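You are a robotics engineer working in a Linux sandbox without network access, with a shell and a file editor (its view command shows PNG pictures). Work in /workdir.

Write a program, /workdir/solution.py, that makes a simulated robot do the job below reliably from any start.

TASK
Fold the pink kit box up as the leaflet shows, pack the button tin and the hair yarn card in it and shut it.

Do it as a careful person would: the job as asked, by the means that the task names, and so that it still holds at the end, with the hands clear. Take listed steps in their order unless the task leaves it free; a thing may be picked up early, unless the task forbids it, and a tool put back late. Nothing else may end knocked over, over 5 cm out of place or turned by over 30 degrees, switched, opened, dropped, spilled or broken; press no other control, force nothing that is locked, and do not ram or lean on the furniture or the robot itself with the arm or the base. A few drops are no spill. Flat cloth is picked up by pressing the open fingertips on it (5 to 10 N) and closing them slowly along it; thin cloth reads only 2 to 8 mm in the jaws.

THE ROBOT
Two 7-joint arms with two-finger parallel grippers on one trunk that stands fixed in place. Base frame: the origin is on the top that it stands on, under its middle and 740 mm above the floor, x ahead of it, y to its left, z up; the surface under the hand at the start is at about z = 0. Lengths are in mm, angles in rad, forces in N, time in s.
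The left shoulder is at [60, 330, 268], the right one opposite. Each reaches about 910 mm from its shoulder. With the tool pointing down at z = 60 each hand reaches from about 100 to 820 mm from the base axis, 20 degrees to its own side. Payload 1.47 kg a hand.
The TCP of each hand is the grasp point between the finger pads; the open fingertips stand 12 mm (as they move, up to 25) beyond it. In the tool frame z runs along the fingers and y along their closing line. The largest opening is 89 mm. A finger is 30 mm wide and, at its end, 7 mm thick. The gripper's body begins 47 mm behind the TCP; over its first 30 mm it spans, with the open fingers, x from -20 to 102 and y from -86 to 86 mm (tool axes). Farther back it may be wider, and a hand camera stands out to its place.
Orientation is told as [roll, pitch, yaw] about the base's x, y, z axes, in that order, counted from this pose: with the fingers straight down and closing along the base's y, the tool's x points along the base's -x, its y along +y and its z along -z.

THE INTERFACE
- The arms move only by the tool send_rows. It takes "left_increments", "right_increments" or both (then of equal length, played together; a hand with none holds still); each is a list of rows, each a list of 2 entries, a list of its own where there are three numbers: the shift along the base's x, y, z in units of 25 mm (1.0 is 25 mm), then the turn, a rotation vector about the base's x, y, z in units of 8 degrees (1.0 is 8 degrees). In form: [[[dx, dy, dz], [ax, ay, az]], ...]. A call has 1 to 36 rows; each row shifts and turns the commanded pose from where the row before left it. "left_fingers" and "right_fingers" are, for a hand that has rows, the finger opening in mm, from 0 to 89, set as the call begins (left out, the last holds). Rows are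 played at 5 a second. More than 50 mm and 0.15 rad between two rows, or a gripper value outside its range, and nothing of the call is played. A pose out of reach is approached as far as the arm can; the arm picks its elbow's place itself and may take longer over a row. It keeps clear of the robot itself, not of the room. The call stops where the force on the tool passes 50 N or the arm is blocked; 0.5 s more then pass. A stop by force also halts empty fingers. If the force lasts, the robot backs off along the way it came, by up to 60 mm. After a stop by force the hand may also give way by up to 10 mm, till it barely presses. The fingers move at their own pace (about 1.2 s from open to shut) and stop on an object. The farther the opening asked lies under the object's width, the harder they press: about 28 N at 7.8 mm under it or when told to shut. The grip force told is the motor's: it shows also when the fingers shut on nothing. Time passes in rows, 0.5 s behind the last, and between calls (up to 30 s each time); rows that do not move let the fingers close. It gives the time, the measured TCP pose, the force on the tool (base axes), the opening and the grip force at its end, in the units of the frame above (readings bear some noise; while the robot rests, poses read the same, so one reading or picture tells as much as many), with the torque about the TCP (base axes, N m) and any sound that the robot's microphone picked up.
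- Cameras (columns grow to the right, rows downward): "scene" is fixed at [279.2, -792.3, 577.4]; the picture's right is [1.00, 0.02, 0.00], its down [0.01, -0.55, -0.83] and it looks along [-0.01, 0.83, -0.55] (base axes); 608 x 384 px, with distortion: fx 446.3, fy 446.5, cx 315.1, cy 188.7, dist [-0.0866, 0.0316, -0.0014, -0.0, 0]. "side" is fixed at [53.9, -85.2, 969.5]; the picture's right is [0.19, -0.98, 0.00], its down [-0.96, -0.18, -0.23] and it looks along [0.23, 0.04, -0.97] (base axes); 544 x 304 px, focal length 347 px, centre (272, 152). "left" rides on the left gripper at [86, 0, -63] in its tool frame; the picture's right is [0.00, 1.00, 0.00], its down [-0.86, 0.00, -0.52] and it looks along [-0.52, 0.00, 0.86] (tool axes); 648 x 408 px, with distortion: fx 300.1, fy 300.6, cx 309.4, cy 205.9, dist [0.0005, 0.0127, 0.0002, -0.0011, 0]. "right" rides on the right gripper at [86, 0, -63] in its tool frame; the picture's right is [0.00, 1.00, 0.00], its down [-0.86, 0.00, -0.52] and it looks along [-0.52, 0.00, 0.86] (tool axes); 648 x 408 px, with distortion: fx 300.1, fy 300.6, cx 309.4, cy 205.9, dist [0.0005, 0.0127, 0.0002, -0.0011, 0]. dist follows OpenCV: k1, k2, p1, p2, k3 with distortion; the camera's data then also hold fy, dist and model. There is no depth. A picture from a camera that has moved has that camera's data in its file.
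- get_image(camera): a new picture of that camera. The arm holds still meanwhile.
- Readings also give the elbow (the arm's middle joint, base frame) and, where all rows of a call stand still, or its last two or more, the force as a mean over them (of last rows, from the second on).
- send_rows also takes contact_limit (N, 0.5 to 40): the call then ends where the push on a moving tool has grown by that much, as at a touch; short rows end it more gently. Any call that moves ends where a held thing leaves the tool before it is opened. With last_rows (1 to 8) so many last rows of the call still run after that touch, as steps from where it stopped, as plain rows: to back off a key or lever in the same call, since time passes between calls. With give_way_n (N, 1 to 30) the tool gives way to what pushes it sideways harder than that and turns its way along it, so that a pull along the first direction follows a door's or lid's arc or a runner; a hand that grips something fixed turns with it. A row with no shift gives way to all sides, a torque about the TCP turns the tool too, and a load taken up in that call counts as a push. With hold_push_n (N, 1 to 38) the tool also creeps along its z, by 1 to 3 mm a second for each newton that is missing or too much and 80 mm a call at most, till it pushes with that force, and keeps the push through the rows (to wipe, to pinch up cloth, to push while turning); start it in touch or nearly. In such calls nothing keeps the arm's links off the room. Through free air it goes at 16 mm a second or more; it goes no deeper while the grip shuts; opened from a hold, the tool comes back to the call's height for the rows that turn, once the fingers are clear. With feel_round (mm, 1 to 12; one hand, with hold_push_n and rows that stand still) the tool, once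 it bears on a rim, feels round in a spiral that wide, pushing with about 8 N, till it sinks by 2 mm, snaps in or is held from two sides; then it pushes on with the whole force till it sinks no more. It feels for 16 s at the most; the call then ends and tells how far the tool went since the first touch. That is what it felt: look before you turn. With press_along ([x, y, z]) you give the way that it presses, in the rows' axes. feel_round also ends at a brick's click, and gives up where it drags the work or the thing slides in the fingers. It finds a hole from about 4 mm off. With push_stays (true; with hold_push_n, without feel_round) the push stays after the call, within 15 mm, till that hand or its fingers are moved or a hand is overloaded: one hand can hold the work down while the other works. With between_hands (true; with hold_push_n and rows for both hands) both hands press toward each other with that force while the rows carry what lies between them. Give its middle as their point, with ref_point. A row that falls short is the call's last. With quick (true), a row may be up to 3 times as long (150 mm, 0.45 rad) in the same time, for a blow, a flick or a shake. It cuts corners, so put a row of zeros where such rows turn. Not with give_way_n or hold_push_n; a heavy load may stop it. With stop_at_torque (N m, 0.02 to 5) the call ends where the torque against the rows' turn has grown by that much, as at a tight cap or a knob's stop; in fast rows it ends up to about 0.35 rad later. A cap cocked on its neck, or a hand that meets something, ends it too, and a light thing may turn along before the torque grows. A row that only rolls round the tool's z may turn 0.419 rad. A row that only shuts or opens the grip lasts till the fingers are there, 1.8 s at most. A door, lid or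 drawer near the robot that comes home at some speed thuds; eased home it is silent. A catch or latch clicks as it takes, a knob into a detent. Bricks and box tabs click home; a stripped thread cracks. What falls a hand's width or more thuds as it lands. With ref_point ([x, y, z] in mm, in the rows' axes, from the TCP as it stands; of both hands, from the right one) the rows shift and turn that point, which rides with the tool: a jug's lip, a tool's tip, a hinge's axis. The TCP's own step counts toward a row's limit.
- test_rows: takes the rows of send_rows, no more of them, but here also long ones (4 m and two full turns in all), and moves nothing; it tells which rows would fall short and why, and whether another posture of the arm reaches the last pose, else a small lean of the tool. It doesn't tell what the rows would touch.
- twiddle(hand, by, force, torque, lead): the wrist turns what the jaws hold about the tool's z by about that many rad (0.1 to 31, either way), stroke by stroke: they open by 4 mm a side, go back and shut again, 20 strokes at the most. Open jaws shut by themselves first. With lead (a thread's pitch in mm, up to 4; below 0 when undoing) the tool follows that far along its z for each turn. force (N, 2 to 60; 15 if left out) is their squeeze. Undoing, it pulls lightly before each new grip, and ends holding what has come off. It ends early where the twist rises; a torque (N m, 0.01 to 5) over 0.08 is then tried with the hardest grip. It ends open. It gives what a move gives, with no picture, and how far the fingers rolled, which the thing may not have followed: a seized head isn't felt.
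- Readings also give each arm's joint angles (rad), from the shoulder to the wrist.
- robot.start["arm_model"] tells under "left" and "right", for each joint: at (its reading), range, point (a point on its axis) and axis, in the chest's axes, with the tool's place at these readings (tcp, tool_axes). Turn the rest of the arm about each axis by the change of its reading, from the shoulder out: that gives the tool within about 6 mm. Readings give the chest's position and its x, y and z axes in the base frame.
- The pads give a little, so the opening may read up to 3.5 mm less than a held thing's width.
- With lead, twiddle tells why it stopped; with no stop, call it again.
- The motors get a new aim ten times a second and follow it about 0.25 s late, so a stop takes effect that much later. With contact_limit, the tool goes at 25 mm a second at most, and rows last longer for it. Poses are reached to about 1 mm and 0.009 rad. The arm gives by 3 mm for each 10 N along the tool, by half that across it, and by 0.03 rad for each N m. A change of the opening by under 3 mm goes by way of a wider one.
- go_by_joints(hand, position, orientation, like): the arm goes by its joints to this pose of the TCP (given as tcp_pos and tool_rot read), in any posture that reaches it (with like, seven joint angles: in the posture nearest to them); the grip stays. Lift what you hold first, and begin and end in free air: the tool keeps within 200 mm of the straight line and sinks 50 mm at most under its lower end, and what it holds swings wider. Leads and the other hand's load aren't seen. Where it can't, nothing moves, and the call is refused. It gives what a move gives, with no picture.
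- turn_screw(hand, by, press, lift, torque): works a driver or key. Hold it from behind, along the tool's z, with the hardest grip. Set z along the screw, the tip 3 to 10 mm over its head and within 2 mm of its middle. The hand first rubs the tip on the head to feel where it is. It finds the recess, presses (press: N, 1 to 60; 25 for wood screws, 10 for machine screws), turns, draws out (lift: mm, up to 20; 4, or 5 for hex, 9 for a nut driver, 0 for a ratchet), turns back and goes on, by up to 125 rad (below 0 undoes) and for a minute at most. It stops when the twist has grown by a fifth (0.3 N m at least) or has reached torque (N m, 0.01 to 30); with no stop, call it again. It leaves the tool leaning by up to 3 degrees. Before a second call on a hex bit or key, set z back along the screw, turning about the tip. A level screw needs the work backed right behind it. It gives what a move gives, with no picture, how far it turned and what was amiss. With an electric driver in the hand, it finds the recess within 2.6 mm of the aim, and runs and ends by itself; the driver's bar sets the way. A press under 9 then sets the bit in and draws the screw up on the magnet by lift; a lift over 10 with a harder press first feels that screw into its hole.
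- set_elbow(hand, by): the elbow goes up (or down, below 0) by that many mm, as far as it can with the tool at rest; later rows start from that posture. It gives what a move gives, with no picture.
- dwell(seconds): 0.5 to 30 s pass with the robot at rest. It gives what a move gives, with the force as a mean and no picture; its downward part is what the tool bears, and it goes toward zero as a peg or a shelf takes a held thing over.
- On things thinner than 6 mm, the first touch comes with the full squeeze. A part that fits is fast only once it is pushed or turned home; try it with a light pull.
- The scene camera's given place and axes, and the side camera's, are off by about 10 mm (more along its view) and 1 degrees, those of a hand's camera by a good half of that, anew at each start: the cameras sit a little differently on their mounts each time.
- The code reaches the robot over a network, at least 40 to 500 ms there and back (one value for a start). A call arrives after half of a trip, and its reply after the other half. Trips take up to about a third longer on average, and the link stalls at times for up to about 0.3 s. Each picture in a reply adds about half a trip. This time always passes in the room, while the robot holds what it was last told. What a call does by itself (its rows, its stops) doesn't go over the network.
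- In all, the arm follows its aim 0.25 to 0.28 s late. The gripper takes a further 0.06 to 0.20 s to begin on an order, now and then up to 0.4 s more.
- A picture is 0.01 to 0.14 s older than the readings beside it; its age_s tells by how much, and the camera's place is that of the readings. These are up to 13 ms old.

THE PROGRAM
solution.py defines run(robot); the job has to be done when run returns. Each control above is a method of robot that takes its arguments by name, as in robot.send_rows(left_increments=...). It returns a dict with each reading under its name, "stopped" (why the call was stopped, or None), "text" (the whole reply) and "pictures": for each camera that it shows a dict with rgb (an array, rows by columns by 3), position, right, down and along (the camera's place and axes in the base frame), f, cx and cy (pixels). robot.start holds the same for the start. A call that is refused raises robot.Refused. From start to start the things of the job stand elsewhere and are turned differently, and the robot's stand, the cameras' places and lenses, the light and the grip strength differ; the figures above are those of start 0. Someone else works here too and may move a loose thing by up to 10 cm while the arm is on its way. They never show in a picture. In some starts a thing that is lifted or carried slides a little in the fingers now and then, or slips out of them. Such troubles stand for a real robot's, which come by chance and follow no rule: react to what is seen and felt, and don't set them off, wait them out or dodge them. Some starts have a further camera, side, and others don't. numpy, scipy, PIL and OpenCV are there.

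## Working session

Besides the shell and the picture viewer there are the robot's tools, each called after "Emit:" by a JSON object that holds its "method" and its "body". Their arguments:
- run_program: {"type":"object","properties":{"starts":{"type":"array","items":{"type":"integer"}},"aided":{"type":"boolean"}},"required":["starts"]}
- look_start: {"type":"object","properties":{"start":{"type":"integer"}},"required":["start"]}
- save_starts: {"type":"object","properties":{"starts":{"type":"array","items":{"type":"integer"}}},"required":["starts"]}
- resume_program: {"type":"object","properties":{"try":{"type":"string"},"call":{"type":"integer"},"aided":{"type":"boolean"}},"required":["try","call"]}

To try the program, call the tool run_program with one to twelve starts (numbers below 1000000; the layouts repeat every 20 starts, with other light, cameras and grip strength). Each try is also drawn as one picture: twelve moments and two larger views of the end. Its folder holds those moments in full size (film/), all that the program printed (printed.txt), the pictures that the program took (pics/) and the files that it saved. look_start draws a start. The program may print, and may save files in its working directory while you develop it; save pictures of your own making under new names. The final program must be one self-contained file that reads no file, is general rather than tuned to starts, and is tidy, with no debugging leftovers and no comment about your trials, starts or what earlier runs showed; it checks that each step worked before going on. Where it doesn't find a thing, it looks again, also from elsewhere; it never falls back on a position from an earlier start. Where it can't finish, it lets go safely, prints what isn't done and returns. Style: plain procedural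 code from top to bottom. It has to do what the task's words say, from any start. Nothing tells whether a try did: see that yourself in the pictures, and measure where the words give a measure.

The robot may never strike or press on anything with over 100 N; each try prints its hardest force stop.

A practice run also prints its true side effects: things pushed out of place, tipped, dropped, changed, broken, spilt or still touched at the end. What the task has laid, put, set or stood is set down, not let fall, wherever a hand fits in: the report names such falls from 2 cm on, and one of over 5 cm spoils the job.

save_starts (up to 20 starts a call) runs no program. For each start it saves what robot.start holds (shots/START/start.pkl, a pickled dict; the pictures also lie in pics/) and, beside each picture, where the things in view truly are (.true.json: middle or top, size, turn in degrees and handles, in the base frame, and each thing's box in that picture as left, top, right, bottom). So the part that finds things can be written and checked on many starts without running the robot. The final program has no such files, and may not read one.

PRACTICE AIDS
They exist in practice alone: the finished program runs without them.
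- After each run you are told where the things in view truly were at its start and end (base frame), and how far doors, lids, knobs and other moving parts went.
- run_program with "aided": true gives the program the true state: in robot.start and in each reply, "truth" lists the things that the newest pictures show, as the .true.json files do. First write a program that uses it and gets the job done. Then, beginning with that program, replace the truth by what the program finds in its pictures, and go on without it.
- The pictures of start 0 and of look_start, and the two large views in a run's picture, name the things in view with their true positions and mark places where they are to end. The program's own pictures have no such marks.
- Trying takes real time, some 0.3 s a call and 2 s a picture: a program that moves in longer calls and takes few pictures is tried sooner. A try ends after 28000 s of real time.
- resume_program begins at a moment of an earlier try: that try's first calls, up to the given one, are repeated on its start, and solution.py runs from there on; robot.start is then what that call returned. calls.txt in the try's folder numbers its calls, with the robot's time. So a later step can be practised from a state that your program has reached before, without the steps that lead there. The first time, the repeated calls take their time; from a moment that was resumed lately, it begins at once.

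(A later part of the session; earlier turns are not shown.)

View /tmp/end_montage0.png

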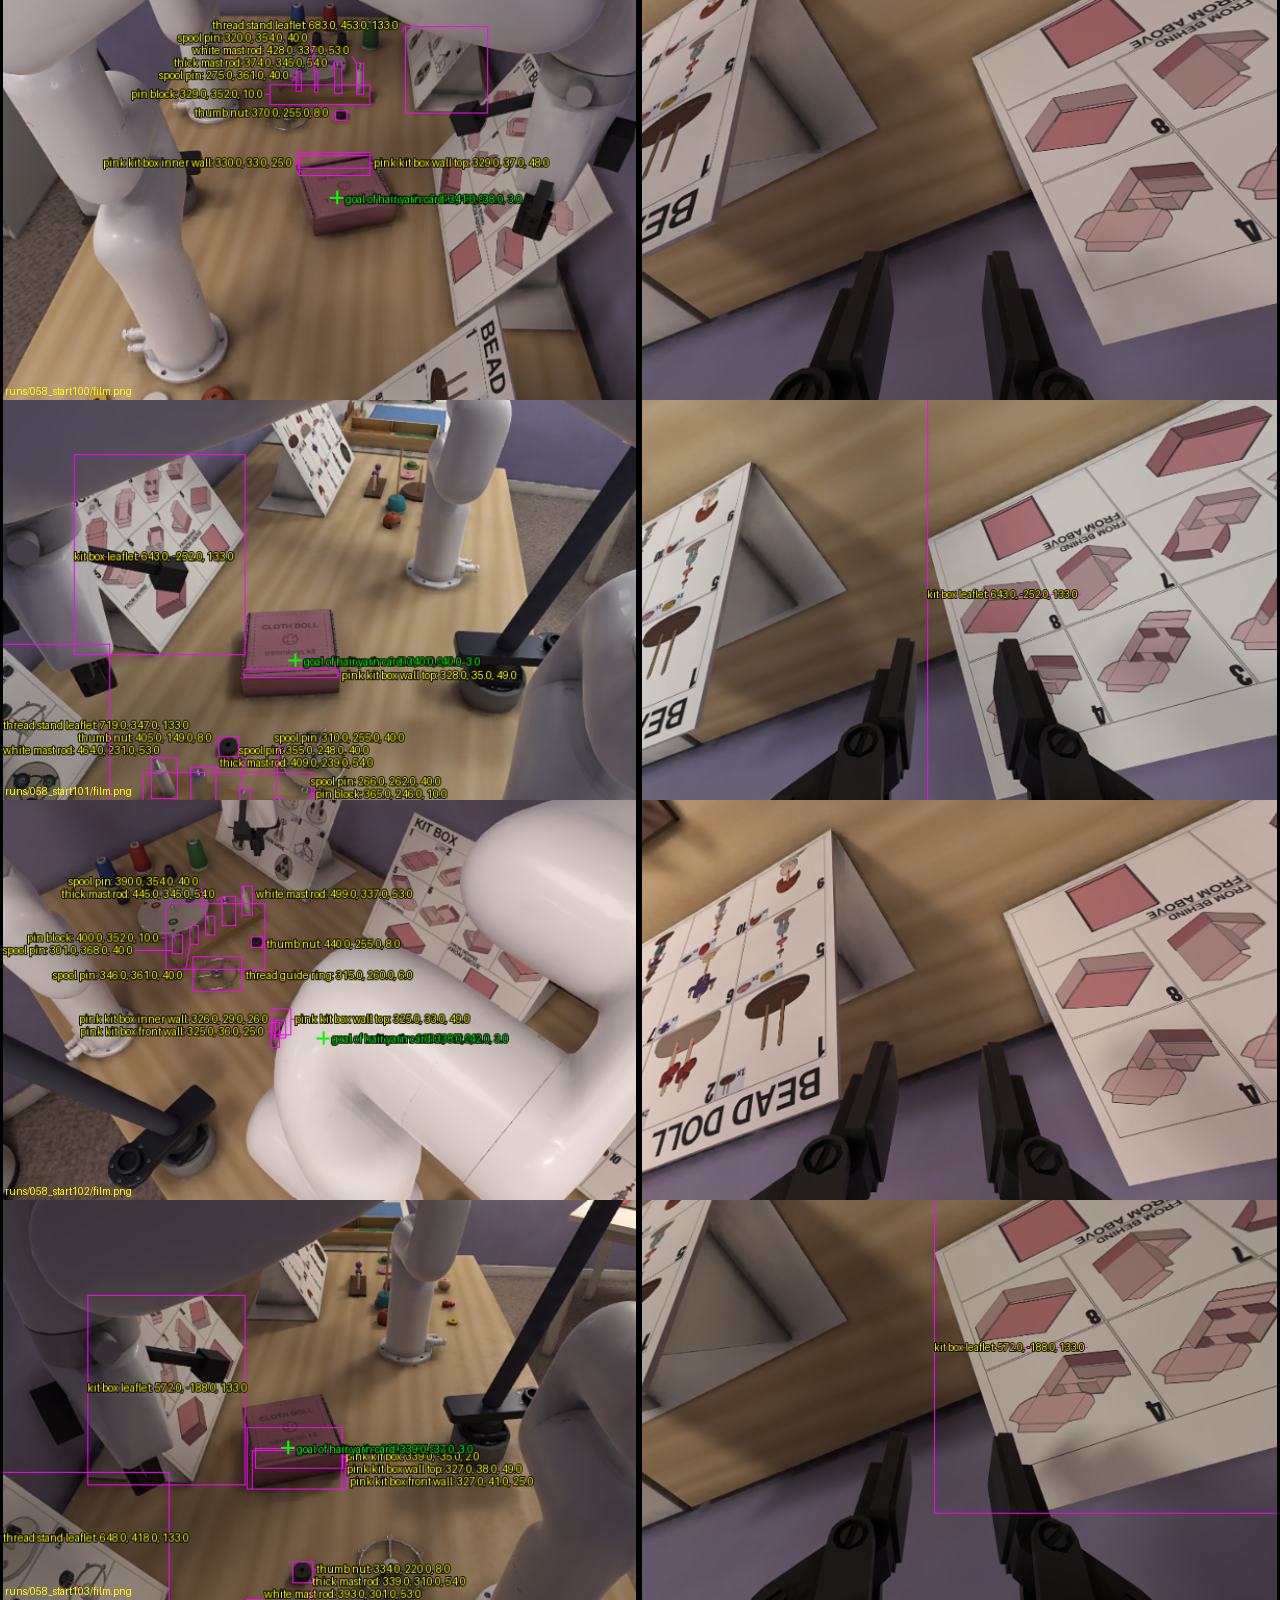

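View /tmp/end_montage1.png

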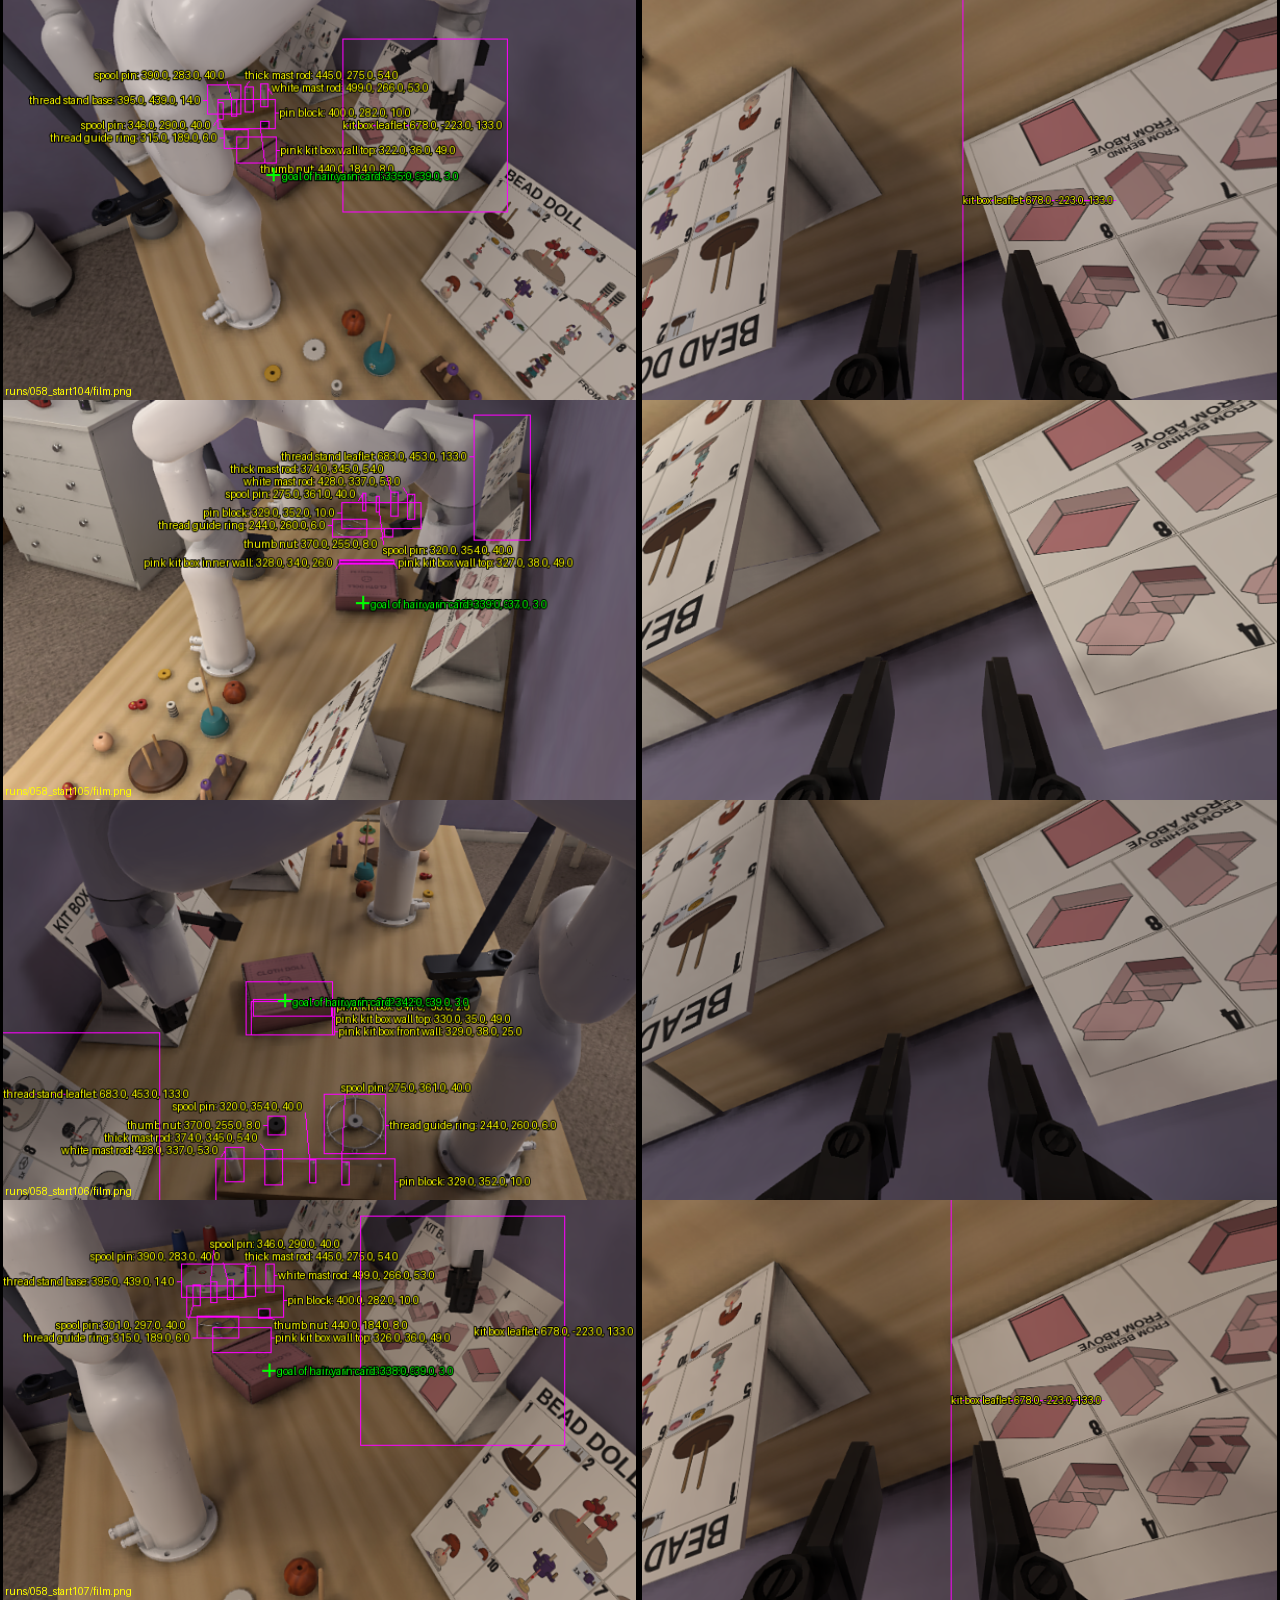

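View /tmp/end_montage2.png

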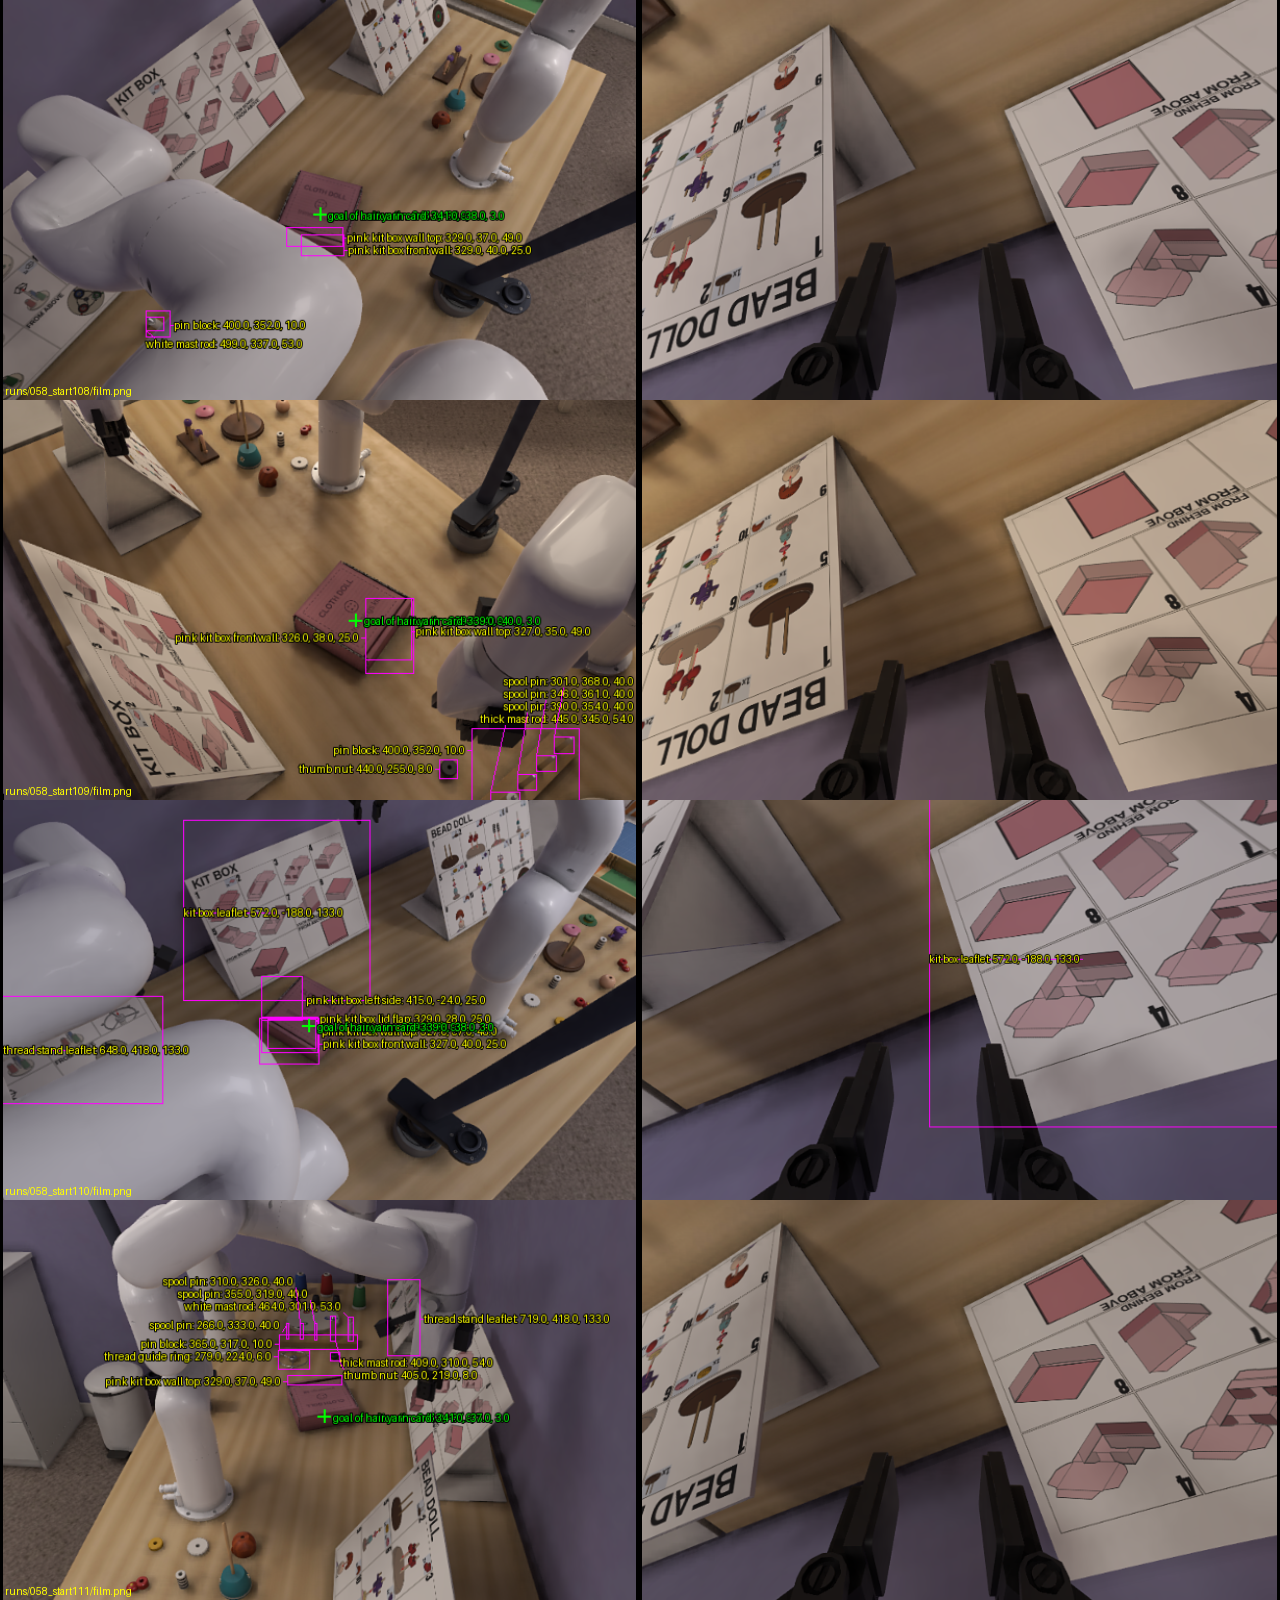

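Emit:
{"method": "run_program", "body": {"starts": [58,112,113,114,115,116,117,118,119,232,255,278]}}

```text
start 58: the program ran to its end; ended at 1306 s after 657 calls; force stops 0; side effects: none; picture: runs/059_start58/film.png
truly, at the start (base frame, mm): pink kit box middle [198.0, -48.0, 2.0], turned -170.0 degrees; button tin middle [446.0, 59.0, 10.0], turned -86.0 degrees; pink kit box inside top [199.0, -49.0, 3.0], turned -170.0 degrees; hair yarn card middle [427.0, -160.0, 10.0], turned -66.0 degrees; kit box leaflet middle [607.0, -152.0, 133.0], turned -99.0 degrees; pink kit box left front ear middle [280.0, 70.0, 2.0], turned to -0.0 degrees (shut 90.0, open 0.0); pink kit box left side middle [297.0, -31.0, 2.0], turned to -0.0 degrees (shut 90.0, open 0.0); thumb nut middle [370.0, 255.0, 8.0], turned -99.0 degrees; pink kit box left lid wing middle [320.0, -228.0, 2.0], turned to 0.0 degrees (shut 90.0, open 0.0); white mast rod middle [428.0, 337.0, 53.0], turned -99.0 degrees; pink kit box left back ear middle [313.0, -129.0, 2.0], turned to 0.0 degrees (shut 90.0, open 0.0); thick mast rod middle [374.0, 345.0, 54.0], turned -99.0 degrees; pink kit box lid flap middle [246.0, -329.0, 2.0], turned to 0.0 degrees (shut 90.0, open 0.0); pink kit box front wall middle [181.0, 51.0, 2.0], turned to -0.0 degrees (shut 90.0, open 0.0); pink kit box wall top middle [177.0, 78.0, 2.0], turned to -0.0 degrees (shut 90.0, open 0.0); thread guide ring middle [244.0, 260.0, 6.0], turned -99.0 degrees
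truly, at the end (base frame, mm): pink kit box middle [339.0, -38.0, 2.0], turned -171.0 degrees; button tin middle [308.0, -43.0, 13.0], turned -90.0 degrees; pink kit box inside top [340.0, -40.0, 3.0], turned -171.0 degrees; hair yarn card middle [362.0, -37.0, 13.0], turned -81.0 degrees; white mast rod middle [428.0, 337.0, 53.0], turned -99.0 degrees; thick mast rod middle [374.0, 345.0, 54.0], turned -99.0 degrees; thumb nut middle [370.0, 255.0, 8.0], turned -99.0 degrees; spool pin middle [320.0, 354.0, 40.0], turned -99.0 degrees; pin block middle [329.0, 352.0, 10.0], turned -99.0 degrees; spool pin middle [275.0, 361.0, 40.0], turned -99.0 degrees; pink kit box left front ear middle [375.0, 42.0, 25.0], turned to 89.6 degrees (shut 90.0, open 0.0); pink kit box wall top middle [328.0, 35.0, 49.0], turned to 87.9 degrees (shut 90.0, open 0.0); thread stand leaflet middle [683.0, 453.0, 133.0], turned -99.0 degrees; pink kit box front wall middle [327.0, 38.0, 25.0], turned to 89.4 degrees (shut 90.0, open 0.0); thread guide ring middle [244.0, 260.0, 6.0], turned -99.0 degrees; pink kit box inner wall middle [328.0, 31.0, 26.0], turned to 91.2 degrees (shut 90.0, open 0.0)
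truly, parts that move: pink kit box left front ear turns from 90 (shut) to 0 (open) degrees: -0 at the start, -73.3 to 157.8 on the way, 89.6 at the end; pink kit box left side turns from 90 (shut) to 0 (open) degrees: -0 at the start, -0 to 159 on the way, 89.6 at the end; pink kit box left lid wing turns from 90 (shut) to 0 (open) degrees: 0 at the start, 0 to 156.3 on the way, 87.7 at the end; pink kit box left back ear turns from 90 (shut) to 0 (open) degrees: 0 at the start, -73.2 to 160.7 on the way, 89.4 at the end; pink kit box lid flap turns from 90 (shut) to 0 (open) degrees: 0 at the start, 0 to 137.1 on the way, 85.2 at the end; pink kit box front wall turns from 90 (shut) to 0 (open) degrees: -0 at the start, -0.1 to 90.7 on the way, 89.4 at the end; pink kit box wall top turns from 90 (shut) to 0 (open) degrees: -0 at the start, -1 to 89.3 on the way, 87.9 at the end; pink kit box inner wall turns from 90 (shut) to 0 (open) degrees: 0 at the start, 0 to 126.6 on the way, 91.2 at the end
The box is folded, packed and shut.

start 112: the program ran to its end; ended at 1411 s after 739 calls; force stops 0; side effects: none; picture: runs/059_start112/film.png
truly, at the start (base frame, mm): pink kit box middle [302.0, -106.0, 2.0], turned 164.0 degrees; button tin middle [517.0, 5.0, 10.0], turned 136.0 degrees; pink kit box inside top [302.0, -108.0, 3.0], turned 164.0 degrees; hair yarn card middle [491.0, -230.0, 10.0], turned -124.0 degrees; thumb nut middle [440.0, 184.0, 8.0], turned -99.0 degrees; pink kit box left front ear middle [427.0, -36.0, 2.0], turned to -0.0 degrees (shut 90.0, open 0.0); pink kit box inner wall middle [345.0, 41.0, 2.0], turned to 0.0 degrees (shut 90.0, open 0.0); pink kit box wall top middle [338.0, 16.0, 2.0],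 turned to -0.0 degrees (shut 90.0, open 0.0); white mast rod middle [499.0, 266.0, 53.0], turned -99.0 degrees; thick mast rod middle [445.0, 275.0, 54.0], turned -99.0 degrees; pink kit box front wall middle [331.0, -10.0, 2.0], turned to -0.0 degrees (shut 90.0, open 0.0); thread guide ring middle [315.0, 189.0, 6.0], turned -99.0 degrees; spool pin middle [390.0, 283.0, 40.0], turned -99.0 degrees; spool pin middle [346.0, 290.0, 40.0], turned -99.0 degrees; pin block middle [400.0, 282.0, 10.0], turned -99.0 degrees; pink kit box left side middle [399.0, -135.0, 2.0], turned to -0.0 degrees (shut 90.0, open 0.0)
truly, at the end (base frame, mm): pink kit box middle [339.0, -39.0, 2.0], turned -171.0 degrees; button tin middle [307.0, -46.0, 13.0], turned 151.0 degrees; pink kit box inside top [339.0, -40.0, 3.0], turned -171.0 degrees; hair yarn card middle [362.0, -39.0, 13.0], turned 100.0 degrees; thick mast rod middle [445.0, 275.0, 54.0], turned -99.0 degrees; white mast rod middle [499.0, 266.0, 53.0], turned -99.0 degrees; spool pin middle [390.0, 283.0, 40.0], turned -99.0 degrees; thumb nut middle [440.0, 184.0, 8.0], turned -99.0 degrees; spool pin middle [346.0, 290.0, 40.0], turned -99.0 degrees; pin block middle [400.0, 282.0, 10.0], turned -99.0 degrees; spool pin middle [301.0, 297.0, 40.0], turned -99.0 degrees; thread guide ring middle [315.0, 189.0, 6.0], turned -99.0 degrees; pink kit box left front ear middle [374.0, 41.0, 25.0], turned to 89.6 degrees (shut 90.0, open 0.0); thread stand base middle [395.0, 439.0, 14.0], turned -99.0 degrees; pink kit box wall top middle [327.0, 34.0, 49.0], turned to 89.0 degrees (shut 90.0, open 0.0); kit box leaflet middle [678.0, -223.0, 133.0], turned -99.0 degrees
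truly, parts that move: pink kit box left front ear turns from 90 (shut) to 0 (open) degrees: -0 at the start, -73.9 to 161.7 on the way, 89.6 at the end; pink kit box inner wall turns from 90 (shut) to 0 (open) degrees: 0 at the start, 0 to 132.6 on the way, 90.2 at the end; pink kit box wall top turns from 90 (shut) to 0 (open) degrees: -0 at the start, -1 to 90.7 on the way, 89 at the end; pink kit box front wall turns from 90 (shut) to 0 (open) degrees: -0 at the start, -0.1 to 90.7 on the way, 89.4 at the end; pink kit box left side turns from 90 (shut) to 0 (open) degrees: -0 at the start, -0 to 159.7 on the way, 89.5 at the end; pink kit box left back ear turns from 90 (shut) to 0 (open) degrees: 0 at the start, -73.9 to 161.1 on the way, 89.4 at the end; pink kit box left lid wing turns from 90 (shut) to 0 (open) degrees: 0 at the start, 0 to 156.9 on the way, 89.7 at the end; pink kit box right front ear turns from 90 (shut) to 0 (open) degrees: -0 at the start, -72.7 to 161.3 on the way, 89.6 at the end
Setback: the left hand was stopped: stopped in row 10 (left hand): the force on the tool changed by as much as was asked; the commanded pose now lies on the row's line, as far along as the tool got
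Setback: the right hand was stopped: stopped in row 5 (right hand): the force on the tool changed by as much as was asked; the commanded pose now lies on the row's line, as far along as the tool got
The box is folded, packed and shut.

start 113: the program ran to its end; ended at 1426 s after 668 calls; force stops 0; side effects: none; picture: runs/059_start113/film.png
truly, at the start (base frame, mm): pink kit box middle [246.0, -44.0, 2.0], turned 148.0 degrees; button tin middle [458.0, 49.0, 10.0], turned 34.0 degrees; pink kit box inside top [245.0, -46.0, 3.0], turned 148.0 degrees; hair yarn card middle [408.0, -122.0, 10.0], turned -101.0 degrees; white mast rod middle [428.0, 337.0, 53.0], turned -99.0 degrees; thumb nut middle [370.0, 255.0, 8.0], turned -99.0 degrees; kit box leaflet middle [607.0, -152.0, 133.0], turned -99.0 degrees; thick mast rod middle [374.0, 345.0, 54.0], turned -99.0 degrees; pink kit box inner wall middle [329.0, 85.0, 2.0], turned to 0.0 degrees (shut 90.0, open 0.0); pink kit box wall top middle [315.0, 63.0, 2.0], turned to -0.0 degrees (shut 90.0, open 0.0); spool pin middle [320.0, 354.0, 40.0], turned -99.0 degrees; pink kit box front wall middle [300.0, 40.0, 2.0], turned to -0.0 degrees (shut 90.0, open 0.0); pink kit box left front ear middle [386.0, -12.0, 2.0], turned to -0.0 degrees (shut 90.0, open 0.0); pin block middle [329.0, 352.0, 10.0], turned -99.0 degrees; thread guide ring middle [244.0, 260.0, 6.0], turned -99.0 degrees; spool pin middle [275.0, 361.0, 40.0], turned -99.0 degrees
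truly, at the end (base frame, mm): pink kit box middle [339.0, -39.0, 2.0], turned -171.0 degrees; button tin middle [309.0, -47.0, 13.0], turned 43.0 degrees; pink kit box inside top [339.0, -40.0, 3.0], turned -171.0 degrees; hair yarn card middle [359.0, -40.0, 13.0], turned -81.0 degrees; white mast rod middle [428.0, 337.0, 53.0], turned -99.0 degrees; thick mast rod middle [374.0, 345.0, 54.0], turned -99.0 degrees; thumb nut middle [370.0, 255.0, 8.0], turned -99.0 degrees; spool pin middle [320.0, 354.0, 40.0], turned -99.0 degrees; pin block middle [329.0, 352.0, 10.0], turned -99.0 degrees; spool pin middle [275.0, 361.0, 40.0], turned -99.0 degrees; pink kit box left front ear middle [374.0, 41.0, 25.0], turned to 89.6 degrees (shut 90.0, open 0.0); pink kit box wall top middle [327.0, 34.0, 49.0], turned to 88.1 degrees (shut 90.0, open 0.0); thread stand leaflet middle [683.0, 453.0, 133.0], turned -99.0 degrees; pink kit box front wall middle [327.0, 37.0, 25.0], turned to 89.4 degrees (shut 90.0, open 0.0); thread guide ring middle [244.0, 260.0, 6.0], turned -99.0 degrees; pink kit box inner wall middle [328.0, 30.0, 26.0], turned to 91.0 degrees (shut 90.0, open 0.0)
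truly, parts that move: pink kit box inner wall turns from 90 (shut) to 0 (open) degrees: 0 at the start, 0 to 129 on the way, 91 at the end; pink kit box wall top turns from 90 (shut) to 0 (open) degrees: -0 at the start, -1 to 89.6 on the way, 88.1 at the end; pink kit box front wall turns from 90 (shut) to 0 (open) degrees: -0 at the start, -0.1 to 90.7 on the way, 89.4 at the end; pink kit box left front ear turns from 90 (shut) to 0 (open) degrees: -0 at the start, -73.9 to 157.5 on the way, 89.6 at the end; pink kit box left side turns from 90 (shut) to 0 (open) degrees: -0 at the start, -0 to 159.5 on the way, 89.5 at the end; pink kit box right front ear turns from 90 (shut) to 0 (open) degrees: -0 at the start, -71.4 to 162.6 on the way, 89.6 at the end; pink kit box right side turns from 90 (shut) to 0 (open) degrees: -0 at the start, -0 to 158.7 on the way, 89.5 at the end; pink kit box back wall turns from 90 (shut) to 0 (open) degrees: -0 at the start, -1.1 to 90.5 on the way, 87.4 at the end
The box is folded, packed and shut.

start 114: the program ran to its end; ended at 1362 s after 694 calls; force stops 0; side effects: none; picture: runs/059_start114/film.png
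truly, at the start (base frame, mm): pink kit box middle [292.0, -157.0, 2.0], turned 146.0 degrees; button tin middle [453.0, 79.0, 10.0], turned 11.0 degrees; pink kit box inside top [291.0, -158.0, 3.0], turned 146.0 degrees; hair yarn card middle [538.0, -70.0, 10.0], turned -67.0 degrees; pink kit box inner wall middle [378.0, -29.0, 2.0], turned to 0.0 degrees (shut 90.0, open 0.0); pink kit box wall top middle [363.0, -51.0, 2.0], turned to -0.0 degrees (shut 90.0, open 0.0); thumb nut middle [440.0, 184.0, 8.0], turned -99.0 degrees; pink kit box front wall middle [348.0, -74.0, 2.0], turned to -0.0 degrees (shut 90.0, open 0.0); pink kit box left front ear middle [432.0, -128.0, 2.0], turned to -0.0 degrees (shut 90.0, open 0.0); white mast rod middle [499.0, 266.0, 53.0], turned -99.0 degrees; pink kit box left side middle [375.0, -213.0, 2.0], turned to -0.0 degrees (shut 90.0, open 0.0); thick mast rod middle [445.0, 275.0, 54.0], turned -99.0 degrees; pink kit box right front ear middle [267.0, -16.0, 2.0], turned to -0.0 degrees (shut 90.0, open 0.0); pink kit box left back ear middle [319.0, -295.0, 2.0], turned to 0.0 degrees (shut 90.0, open 0.0); thread guide ring middle [315.0, 189.0, 6.0], turned -99.0 degrees; kit box leaflet middle [678.0, -223.0, 133.0], turned -99.0 degrees
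truly, at the end (base frame, mm): pink kit box middle [338.0, -36.0, 2.0], turned -171.0 degrees; button tin middle [305.0, -45.0, 13.0], turned 20.0 degrees; pink kit box inside top [338.0, -38.0, 3.0], turned -171.0 degrees; hair yarn card middle [360.0, -38.0, 13.0], turned -81.0 degrees; thick mast rod middle [445.0, 275.0, 54.0], turned -99.0 degrees; white mast rod middle [499.0, 266.0, 53.0], turned -99.0 degrees; spool pin middle [390.0, 283.0, 40.0], turned -99.0 degrees; thumb nut middle [440.0, 184.0, 8.0], turned -99.0 degrees; spool pin middle [346.0, 290.0, 40.0], turned -99.0 degrees; pin block middle [400.0, 282.0, 10.0], turned -99.0 degrees; spool pin middle [301.0, 297.0, 40.0], turned -99.0 degrees; thread guide ring middle [315.0, 189.0, 6.0], turned -99.0 degrees; pink kit box left front ear middle [373.0, 44.0, 25.0], turned to 89.6 degrees (shut 90.0, open 0.0); pink kit box wall top middle [326.0, 36.0, 49.0], turned to 88.1 degrees (shut 90.0, open 0.0); thread stand base middle [395.0, 439.0, 14.0], turned -99.0 degrees; kit box leaflet middle [678.0, -223.0, 133.0], turned -99.0 degrees
truly, parts that move: pink kit box inner wall turns from 90 (shut) to 0 (open) degrees: 0 at the start, 0 to 127 on the way, 91.1 at the end; pink kit box wall top turns from 90 (shut) to 0 (open) degrees: -0 at the start, -1 to 89.6 on the way, 88.1 at the end; pink kit box front wall turns from 90 (shut) to 0 (open) degrees: -0 at the start, -0.1 to 90.7 on the way, 89.4 at the end; pink kit box left front ear turns from 90 (shut) to 0 (open) degrees: -0 at the start, -73.6 to 158 on the way, 89.6 at the end; pink kit box left side turns from 90 (shut) to 0 (open) degrees: -0 at the start, -0 to 159.4 on the way, 89.5 at the end; pink kit box right front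 ear turns from 90 (shut) to 0 (open) degrees: -0 at the start, -72.4 to 159.4 on the way, 89.6 at the end; pink kit box left back ear turns from 90 (shut) to 0 (open) degrees: 0 at the start, -73.6 to 159.4 on the way, 89.4 at the end; pink kit box right side turns from 90 (shut) to 0 (open) degrees: -0 at the start, -0 to 158.9 on the way, 89.5 at the end
The box is folded, packed and shut.

start 115: the program ran to its end; ended at 1303 s after 693 calls; force stops 0; side effects: none; picture: runs/059_start115/film.png
truly, at the start (base frame, mm): pink kit box middle [302.0, -9.0, 2.0], turned 149.0 degrees; button tin middle [506.0, 140.0, 10.0], turned -28.0 degrees; pink kit box inside top [301.0, -10.0, 3.0], turned 149.0 degrees; hair yarn card middle [508.0, -44.0, 10.0], turned -85.0 degrees; pink kit box left side middle [388.0, -60.0, 2.0], turned to -0.0 degrees (shut 90.0, open 0.0); pink kit box left back ear middle [337.0, -146.0, 2.0], turned to 0.0 degrees (shut 90.0, open 0.0); kit box leaflet middle [678.0, -152.0, 133.0], turned -99.0 degrees; pink kit box left front ear middle [441.0, 28.0, 2.0], turned to -0.0 degrees (shut 90.0, open 0.0); pink kit box left lid wing middle [278.0, -225.0, 2.0], turned to 0.0 degrees (shut 90.0, open 0.0); pink kit box back wall middle [251.0, -95.0, 2.0], turned to -0.0 degrees (shut 90.0, open 0.0); pink kit box inner wall middle [381.0, 123.0, 2.0], turned to 0.0 degrees (shut 90.0, open 0.0); pink kit box wall top middle [367.0, 100.0, 2.0], turned to -0.0 degrees (shut 90.0, open 0.0); pink kit box front wall middle [354.0, 77.0, 2.0], turned to -0.0 degrees (shut 90.0, open 0.0); pink kit box right front ear middle [269.0, 130.0, 2.0], turned to -0.0 degrees (shut 90.0, open 0.0); pink kit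 box lid middle [202.0, -177.0, 2.0], turned to 0.0 degrees (shut 90.0, open 0.0); thumb nut middle [440.0, 255.0, 8.0], turned -99.0 degrees
truly, at the end (base frame, mm): pink kit box middle [338.0, -36.0, 2.0], turned -171.0 degrees; button tin middle [306.0, -41.0, 13.0], turned -19.0 degrees; pink kit box inside top [338.0, -38.0, 3.0], turned -171.0 degrees; hair yarn card middle [361.0, -35.0, 13.0], turned -81.0 degrees; white mast rod middle [499.0, 337.0, 53.0], turned -99.0 degrees; thick mast rod middle [445.0, 345.0, 54.0], turned -99.0 degrees; thumb nut middle [440.0, 255.0, 8.0], turned -99.0 degrees; spool pin middle [390.0, 354.0, 40.0], turned -99.0 degrees; spool pin middle [346.0, 361.0, 40.0], turned -99.0 degrees; pin block middle [400.0, 352.0, 10.0], turned -99.0 degrees; thread guide ring middle [315.0, 260.0, 6.0], turned -99.0 degrees; spool pin middle [301.0, 368.0, 40.0], turned -99.0 degrees; pink kit box left front ear middle [374.0, 44.0, 25.0], turned to 89.6 degrees (shut 90.0, open 0.0); pink kit box wall top middle [327.0, 36.0, 49.0], turned to 88.2 degrees (shut 90.0, open 0.0); pink kit box front wall middle [326.0, 40.0, 25.0], turned to 89.4 degrees (shut 90.0, open 0.0); pink kit box inner wall middle [327.0, 33.0, 26.0], turned to 90.9 degrees (shut 90.0, open 0.0)
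truly, parts that move: pink kit box left side turns from 90 (shut) to 0 (open) degrees: -0 at the start, -0 to 159.6 on the way, 89.5 at the end; pink kit box left back ear turns from 90 (shut) to 0 (open) degrees: 0 at the start, -73.6 to 159.8 on the way, 89.4 at the end; pink kit box left front ear turns from 90 (shut) to 0 (open) degrees: -0 at the start, -73.7 to 158.2 on the way, 89.6 at the end; pink kit box left lid wing turns from 90 (shut) to 0 (open) degrees: 0 at the start, 0 to 159 on the way, 90.4 at the end; pink kit box back wall turns from 90 (shut) to 0 (open) degrees: -0 at the start, -1.7 to 90.5 on the way, 87.4 at the end; pink kit box inner wall turns from 90 (shut) to 0 (open) degrees: 0 at the start, 0 to 126.3 on the way, 90.9 at the end; pink kit box wall top turns from 90 (shut) to 0 (open) degrees: -0 at the start, -1 to 89.6 on the way, 88.2 at the end; pink kit box front wall turns from 90 (shut) to 0 (open) degrees: -0 at the start, -0.1 to 90.7 on the way, 89.4 at the end
The box is folded, packed and shut.

start 116: the program ran to its end; ended at 1328 s after 718 calls; force stops 0; side effects: none; picture: runs/059_start116/film.png
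truly, at the start (base frame, mm): pink kit box middle [233.0, -67.0, 2.0], turned 155.0 degrees; button tin middle [364.0, 148.0, 10.0], turned 110.0 degrees; pink kit box inside top [233.0, -68.0, 3.0], turned 155.0 degrees; hair yarn card middle [438.0, -121.0, 10.0], turned -79.0 degrees; kit box leaflet middle [607.0, -152.0, 133.0], turned -99.0 degrees; thumb nut middle [370.0, 255.0, 8.0], turned -99.0 degrees; pink kit box inner wall middle [299.0, 72.0, 2.0], turned to 0.0 degrees (shut 90.0, open 0.0); white mast rod middle [428.0, 337.0, 53.0], turned -99.0 degrees; pink kit box left front ear middle [367.0, -17.0, 2.0], turned to -0.0 degrees (shut 90.0, open 0.0); pink kit box wall top middle [287.0, 48.0, 2.0], turned to -0.0 degrees (shut 90.0, open 0.0); thick mast rod middle [374.0, 345.0, 54.0], turned -99.0 degrees; pink kit box left back ear middle [281.0, -199.0, 2.0], turned to 0.0 degrees (shut 90.0, open 0.0); pink kit box front wall middle [276.0, 24.0, 2.0], turned to -0.0 degrees (shut 90.0, open 0.0); pink kit box left side middle [324.0, -109.0, 2.0], turned to -0.0 degrees (shut 90.0, open 0.0); pink kit box left lid wing middle [230.0, -284.0, 2.0], turned to 0.0 degrees (shut 90.0, open 0.0); spool pin middle [320.0, 354.0, 40.0], turned -99.0 degrees
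truly, at the end (base frame, mm): pink kit box middle [338.0, -37.0, 2.0], turned -171.0 degrees; button tin middle [304.0, -43.0, 13.0], turned 118.0 degrees; pink kit box inside top [338.0, -38.0, 3.0], turned -171.0 degrees; hair yarn card middle [361.0, -40.0, 13.0], turned -81.0 degrees; white mast rod middle [428.0, 337.0, 53.0], turned -99.0 degrees; thick mast rod middle [374.0, 345.0, 54.0], turned -99.0 degrees; thumb nut middle [370.0, 255.0, 8.0], turned -99.0 degrees; spool pin middle [320.0, 354.0, 40.0], turned -99.0 degrees; pin block middle [329.0, 352.0, 10.0], turned -99.0 degrees; spool pin middle [275.0, 361.0, 40.0], turned -99.0 degrees; pink kit box left front ear middle [373.0, 43.0, 25.0], turned to 89.6 degrees (shut 90.0, open 0.0); pink kit box wall top middle [326.0, 36.0, 49.0], turned to 88.3 degrees (shut 90.0, open 0.0); thread stand leaflet middle [683.0, 453.0, 133.0], turned -99.0 degrees; pink kit box front wall middle [326.0, 39.0, 25.0], turned to 89.4 degrees (shut 90.0, open 0.0); thread guide ring middle [244.0, 260.0, 6.0], turned -99.0 degrees; pink kit box inner wall middle [327.0, 32.0, 26.0], turned to 90.9 degrees (shut 90.0, open 0.0)
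truly, parts that move: pink kit box inner wall turns from 90 (shut) to 0 (open) degrees: 0 at the start, 0 to 123.2 on the way, 90.9 at the end; pink kit box left front ear turns from 90 (shut) to 0 (open) degrees: -0 at the start, -73.5 to 159.5 on the way, 89.6 at the end; pink kit box wall top turns from 90 (shut) to 0 (open) degrees: -0 at the start, -1 to 89.6 on the way, 88.3 at the end; pink kit box left back ear turns from 90 (shut) to 0 (open) degrees: 0 at the start, -73.5 to 159.4 on the way, 89.4 at the end; pink kit box front wall turns from 90 (shut) to 0 (open) degrees: -0 at the start, -0.2 to 90.8 on the way, 89.4 at the end; pink kit box left side turns from 90 (shut) to 0 (open) degrees: -0 at the start, -0 to 159.3 on the way, 89.5 at the end; pink kit box left lid wing turns from 90 (shut) to 0 (open) degrees: 0 at the start, 0 to 156.8 on the way, 89.4 at the end; pink kit box right front ear turns from 90 (shut) to 0 (open) degrees: -0 at the start, -72 to 159.4 on the way, 89.6 at the end
Setback: the left hand was stopped: stopped in row 4 (left hand): the force on the tool changed by as much as was asked; the commanded pose now lies on the row's line, as far along as the tool got
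The box is folded, packed and shut.

start 117: the program ran to its end; ended at 1353 s after 697 calls; force stops 0; side effects: none; picture: runs/059_start117/film.png
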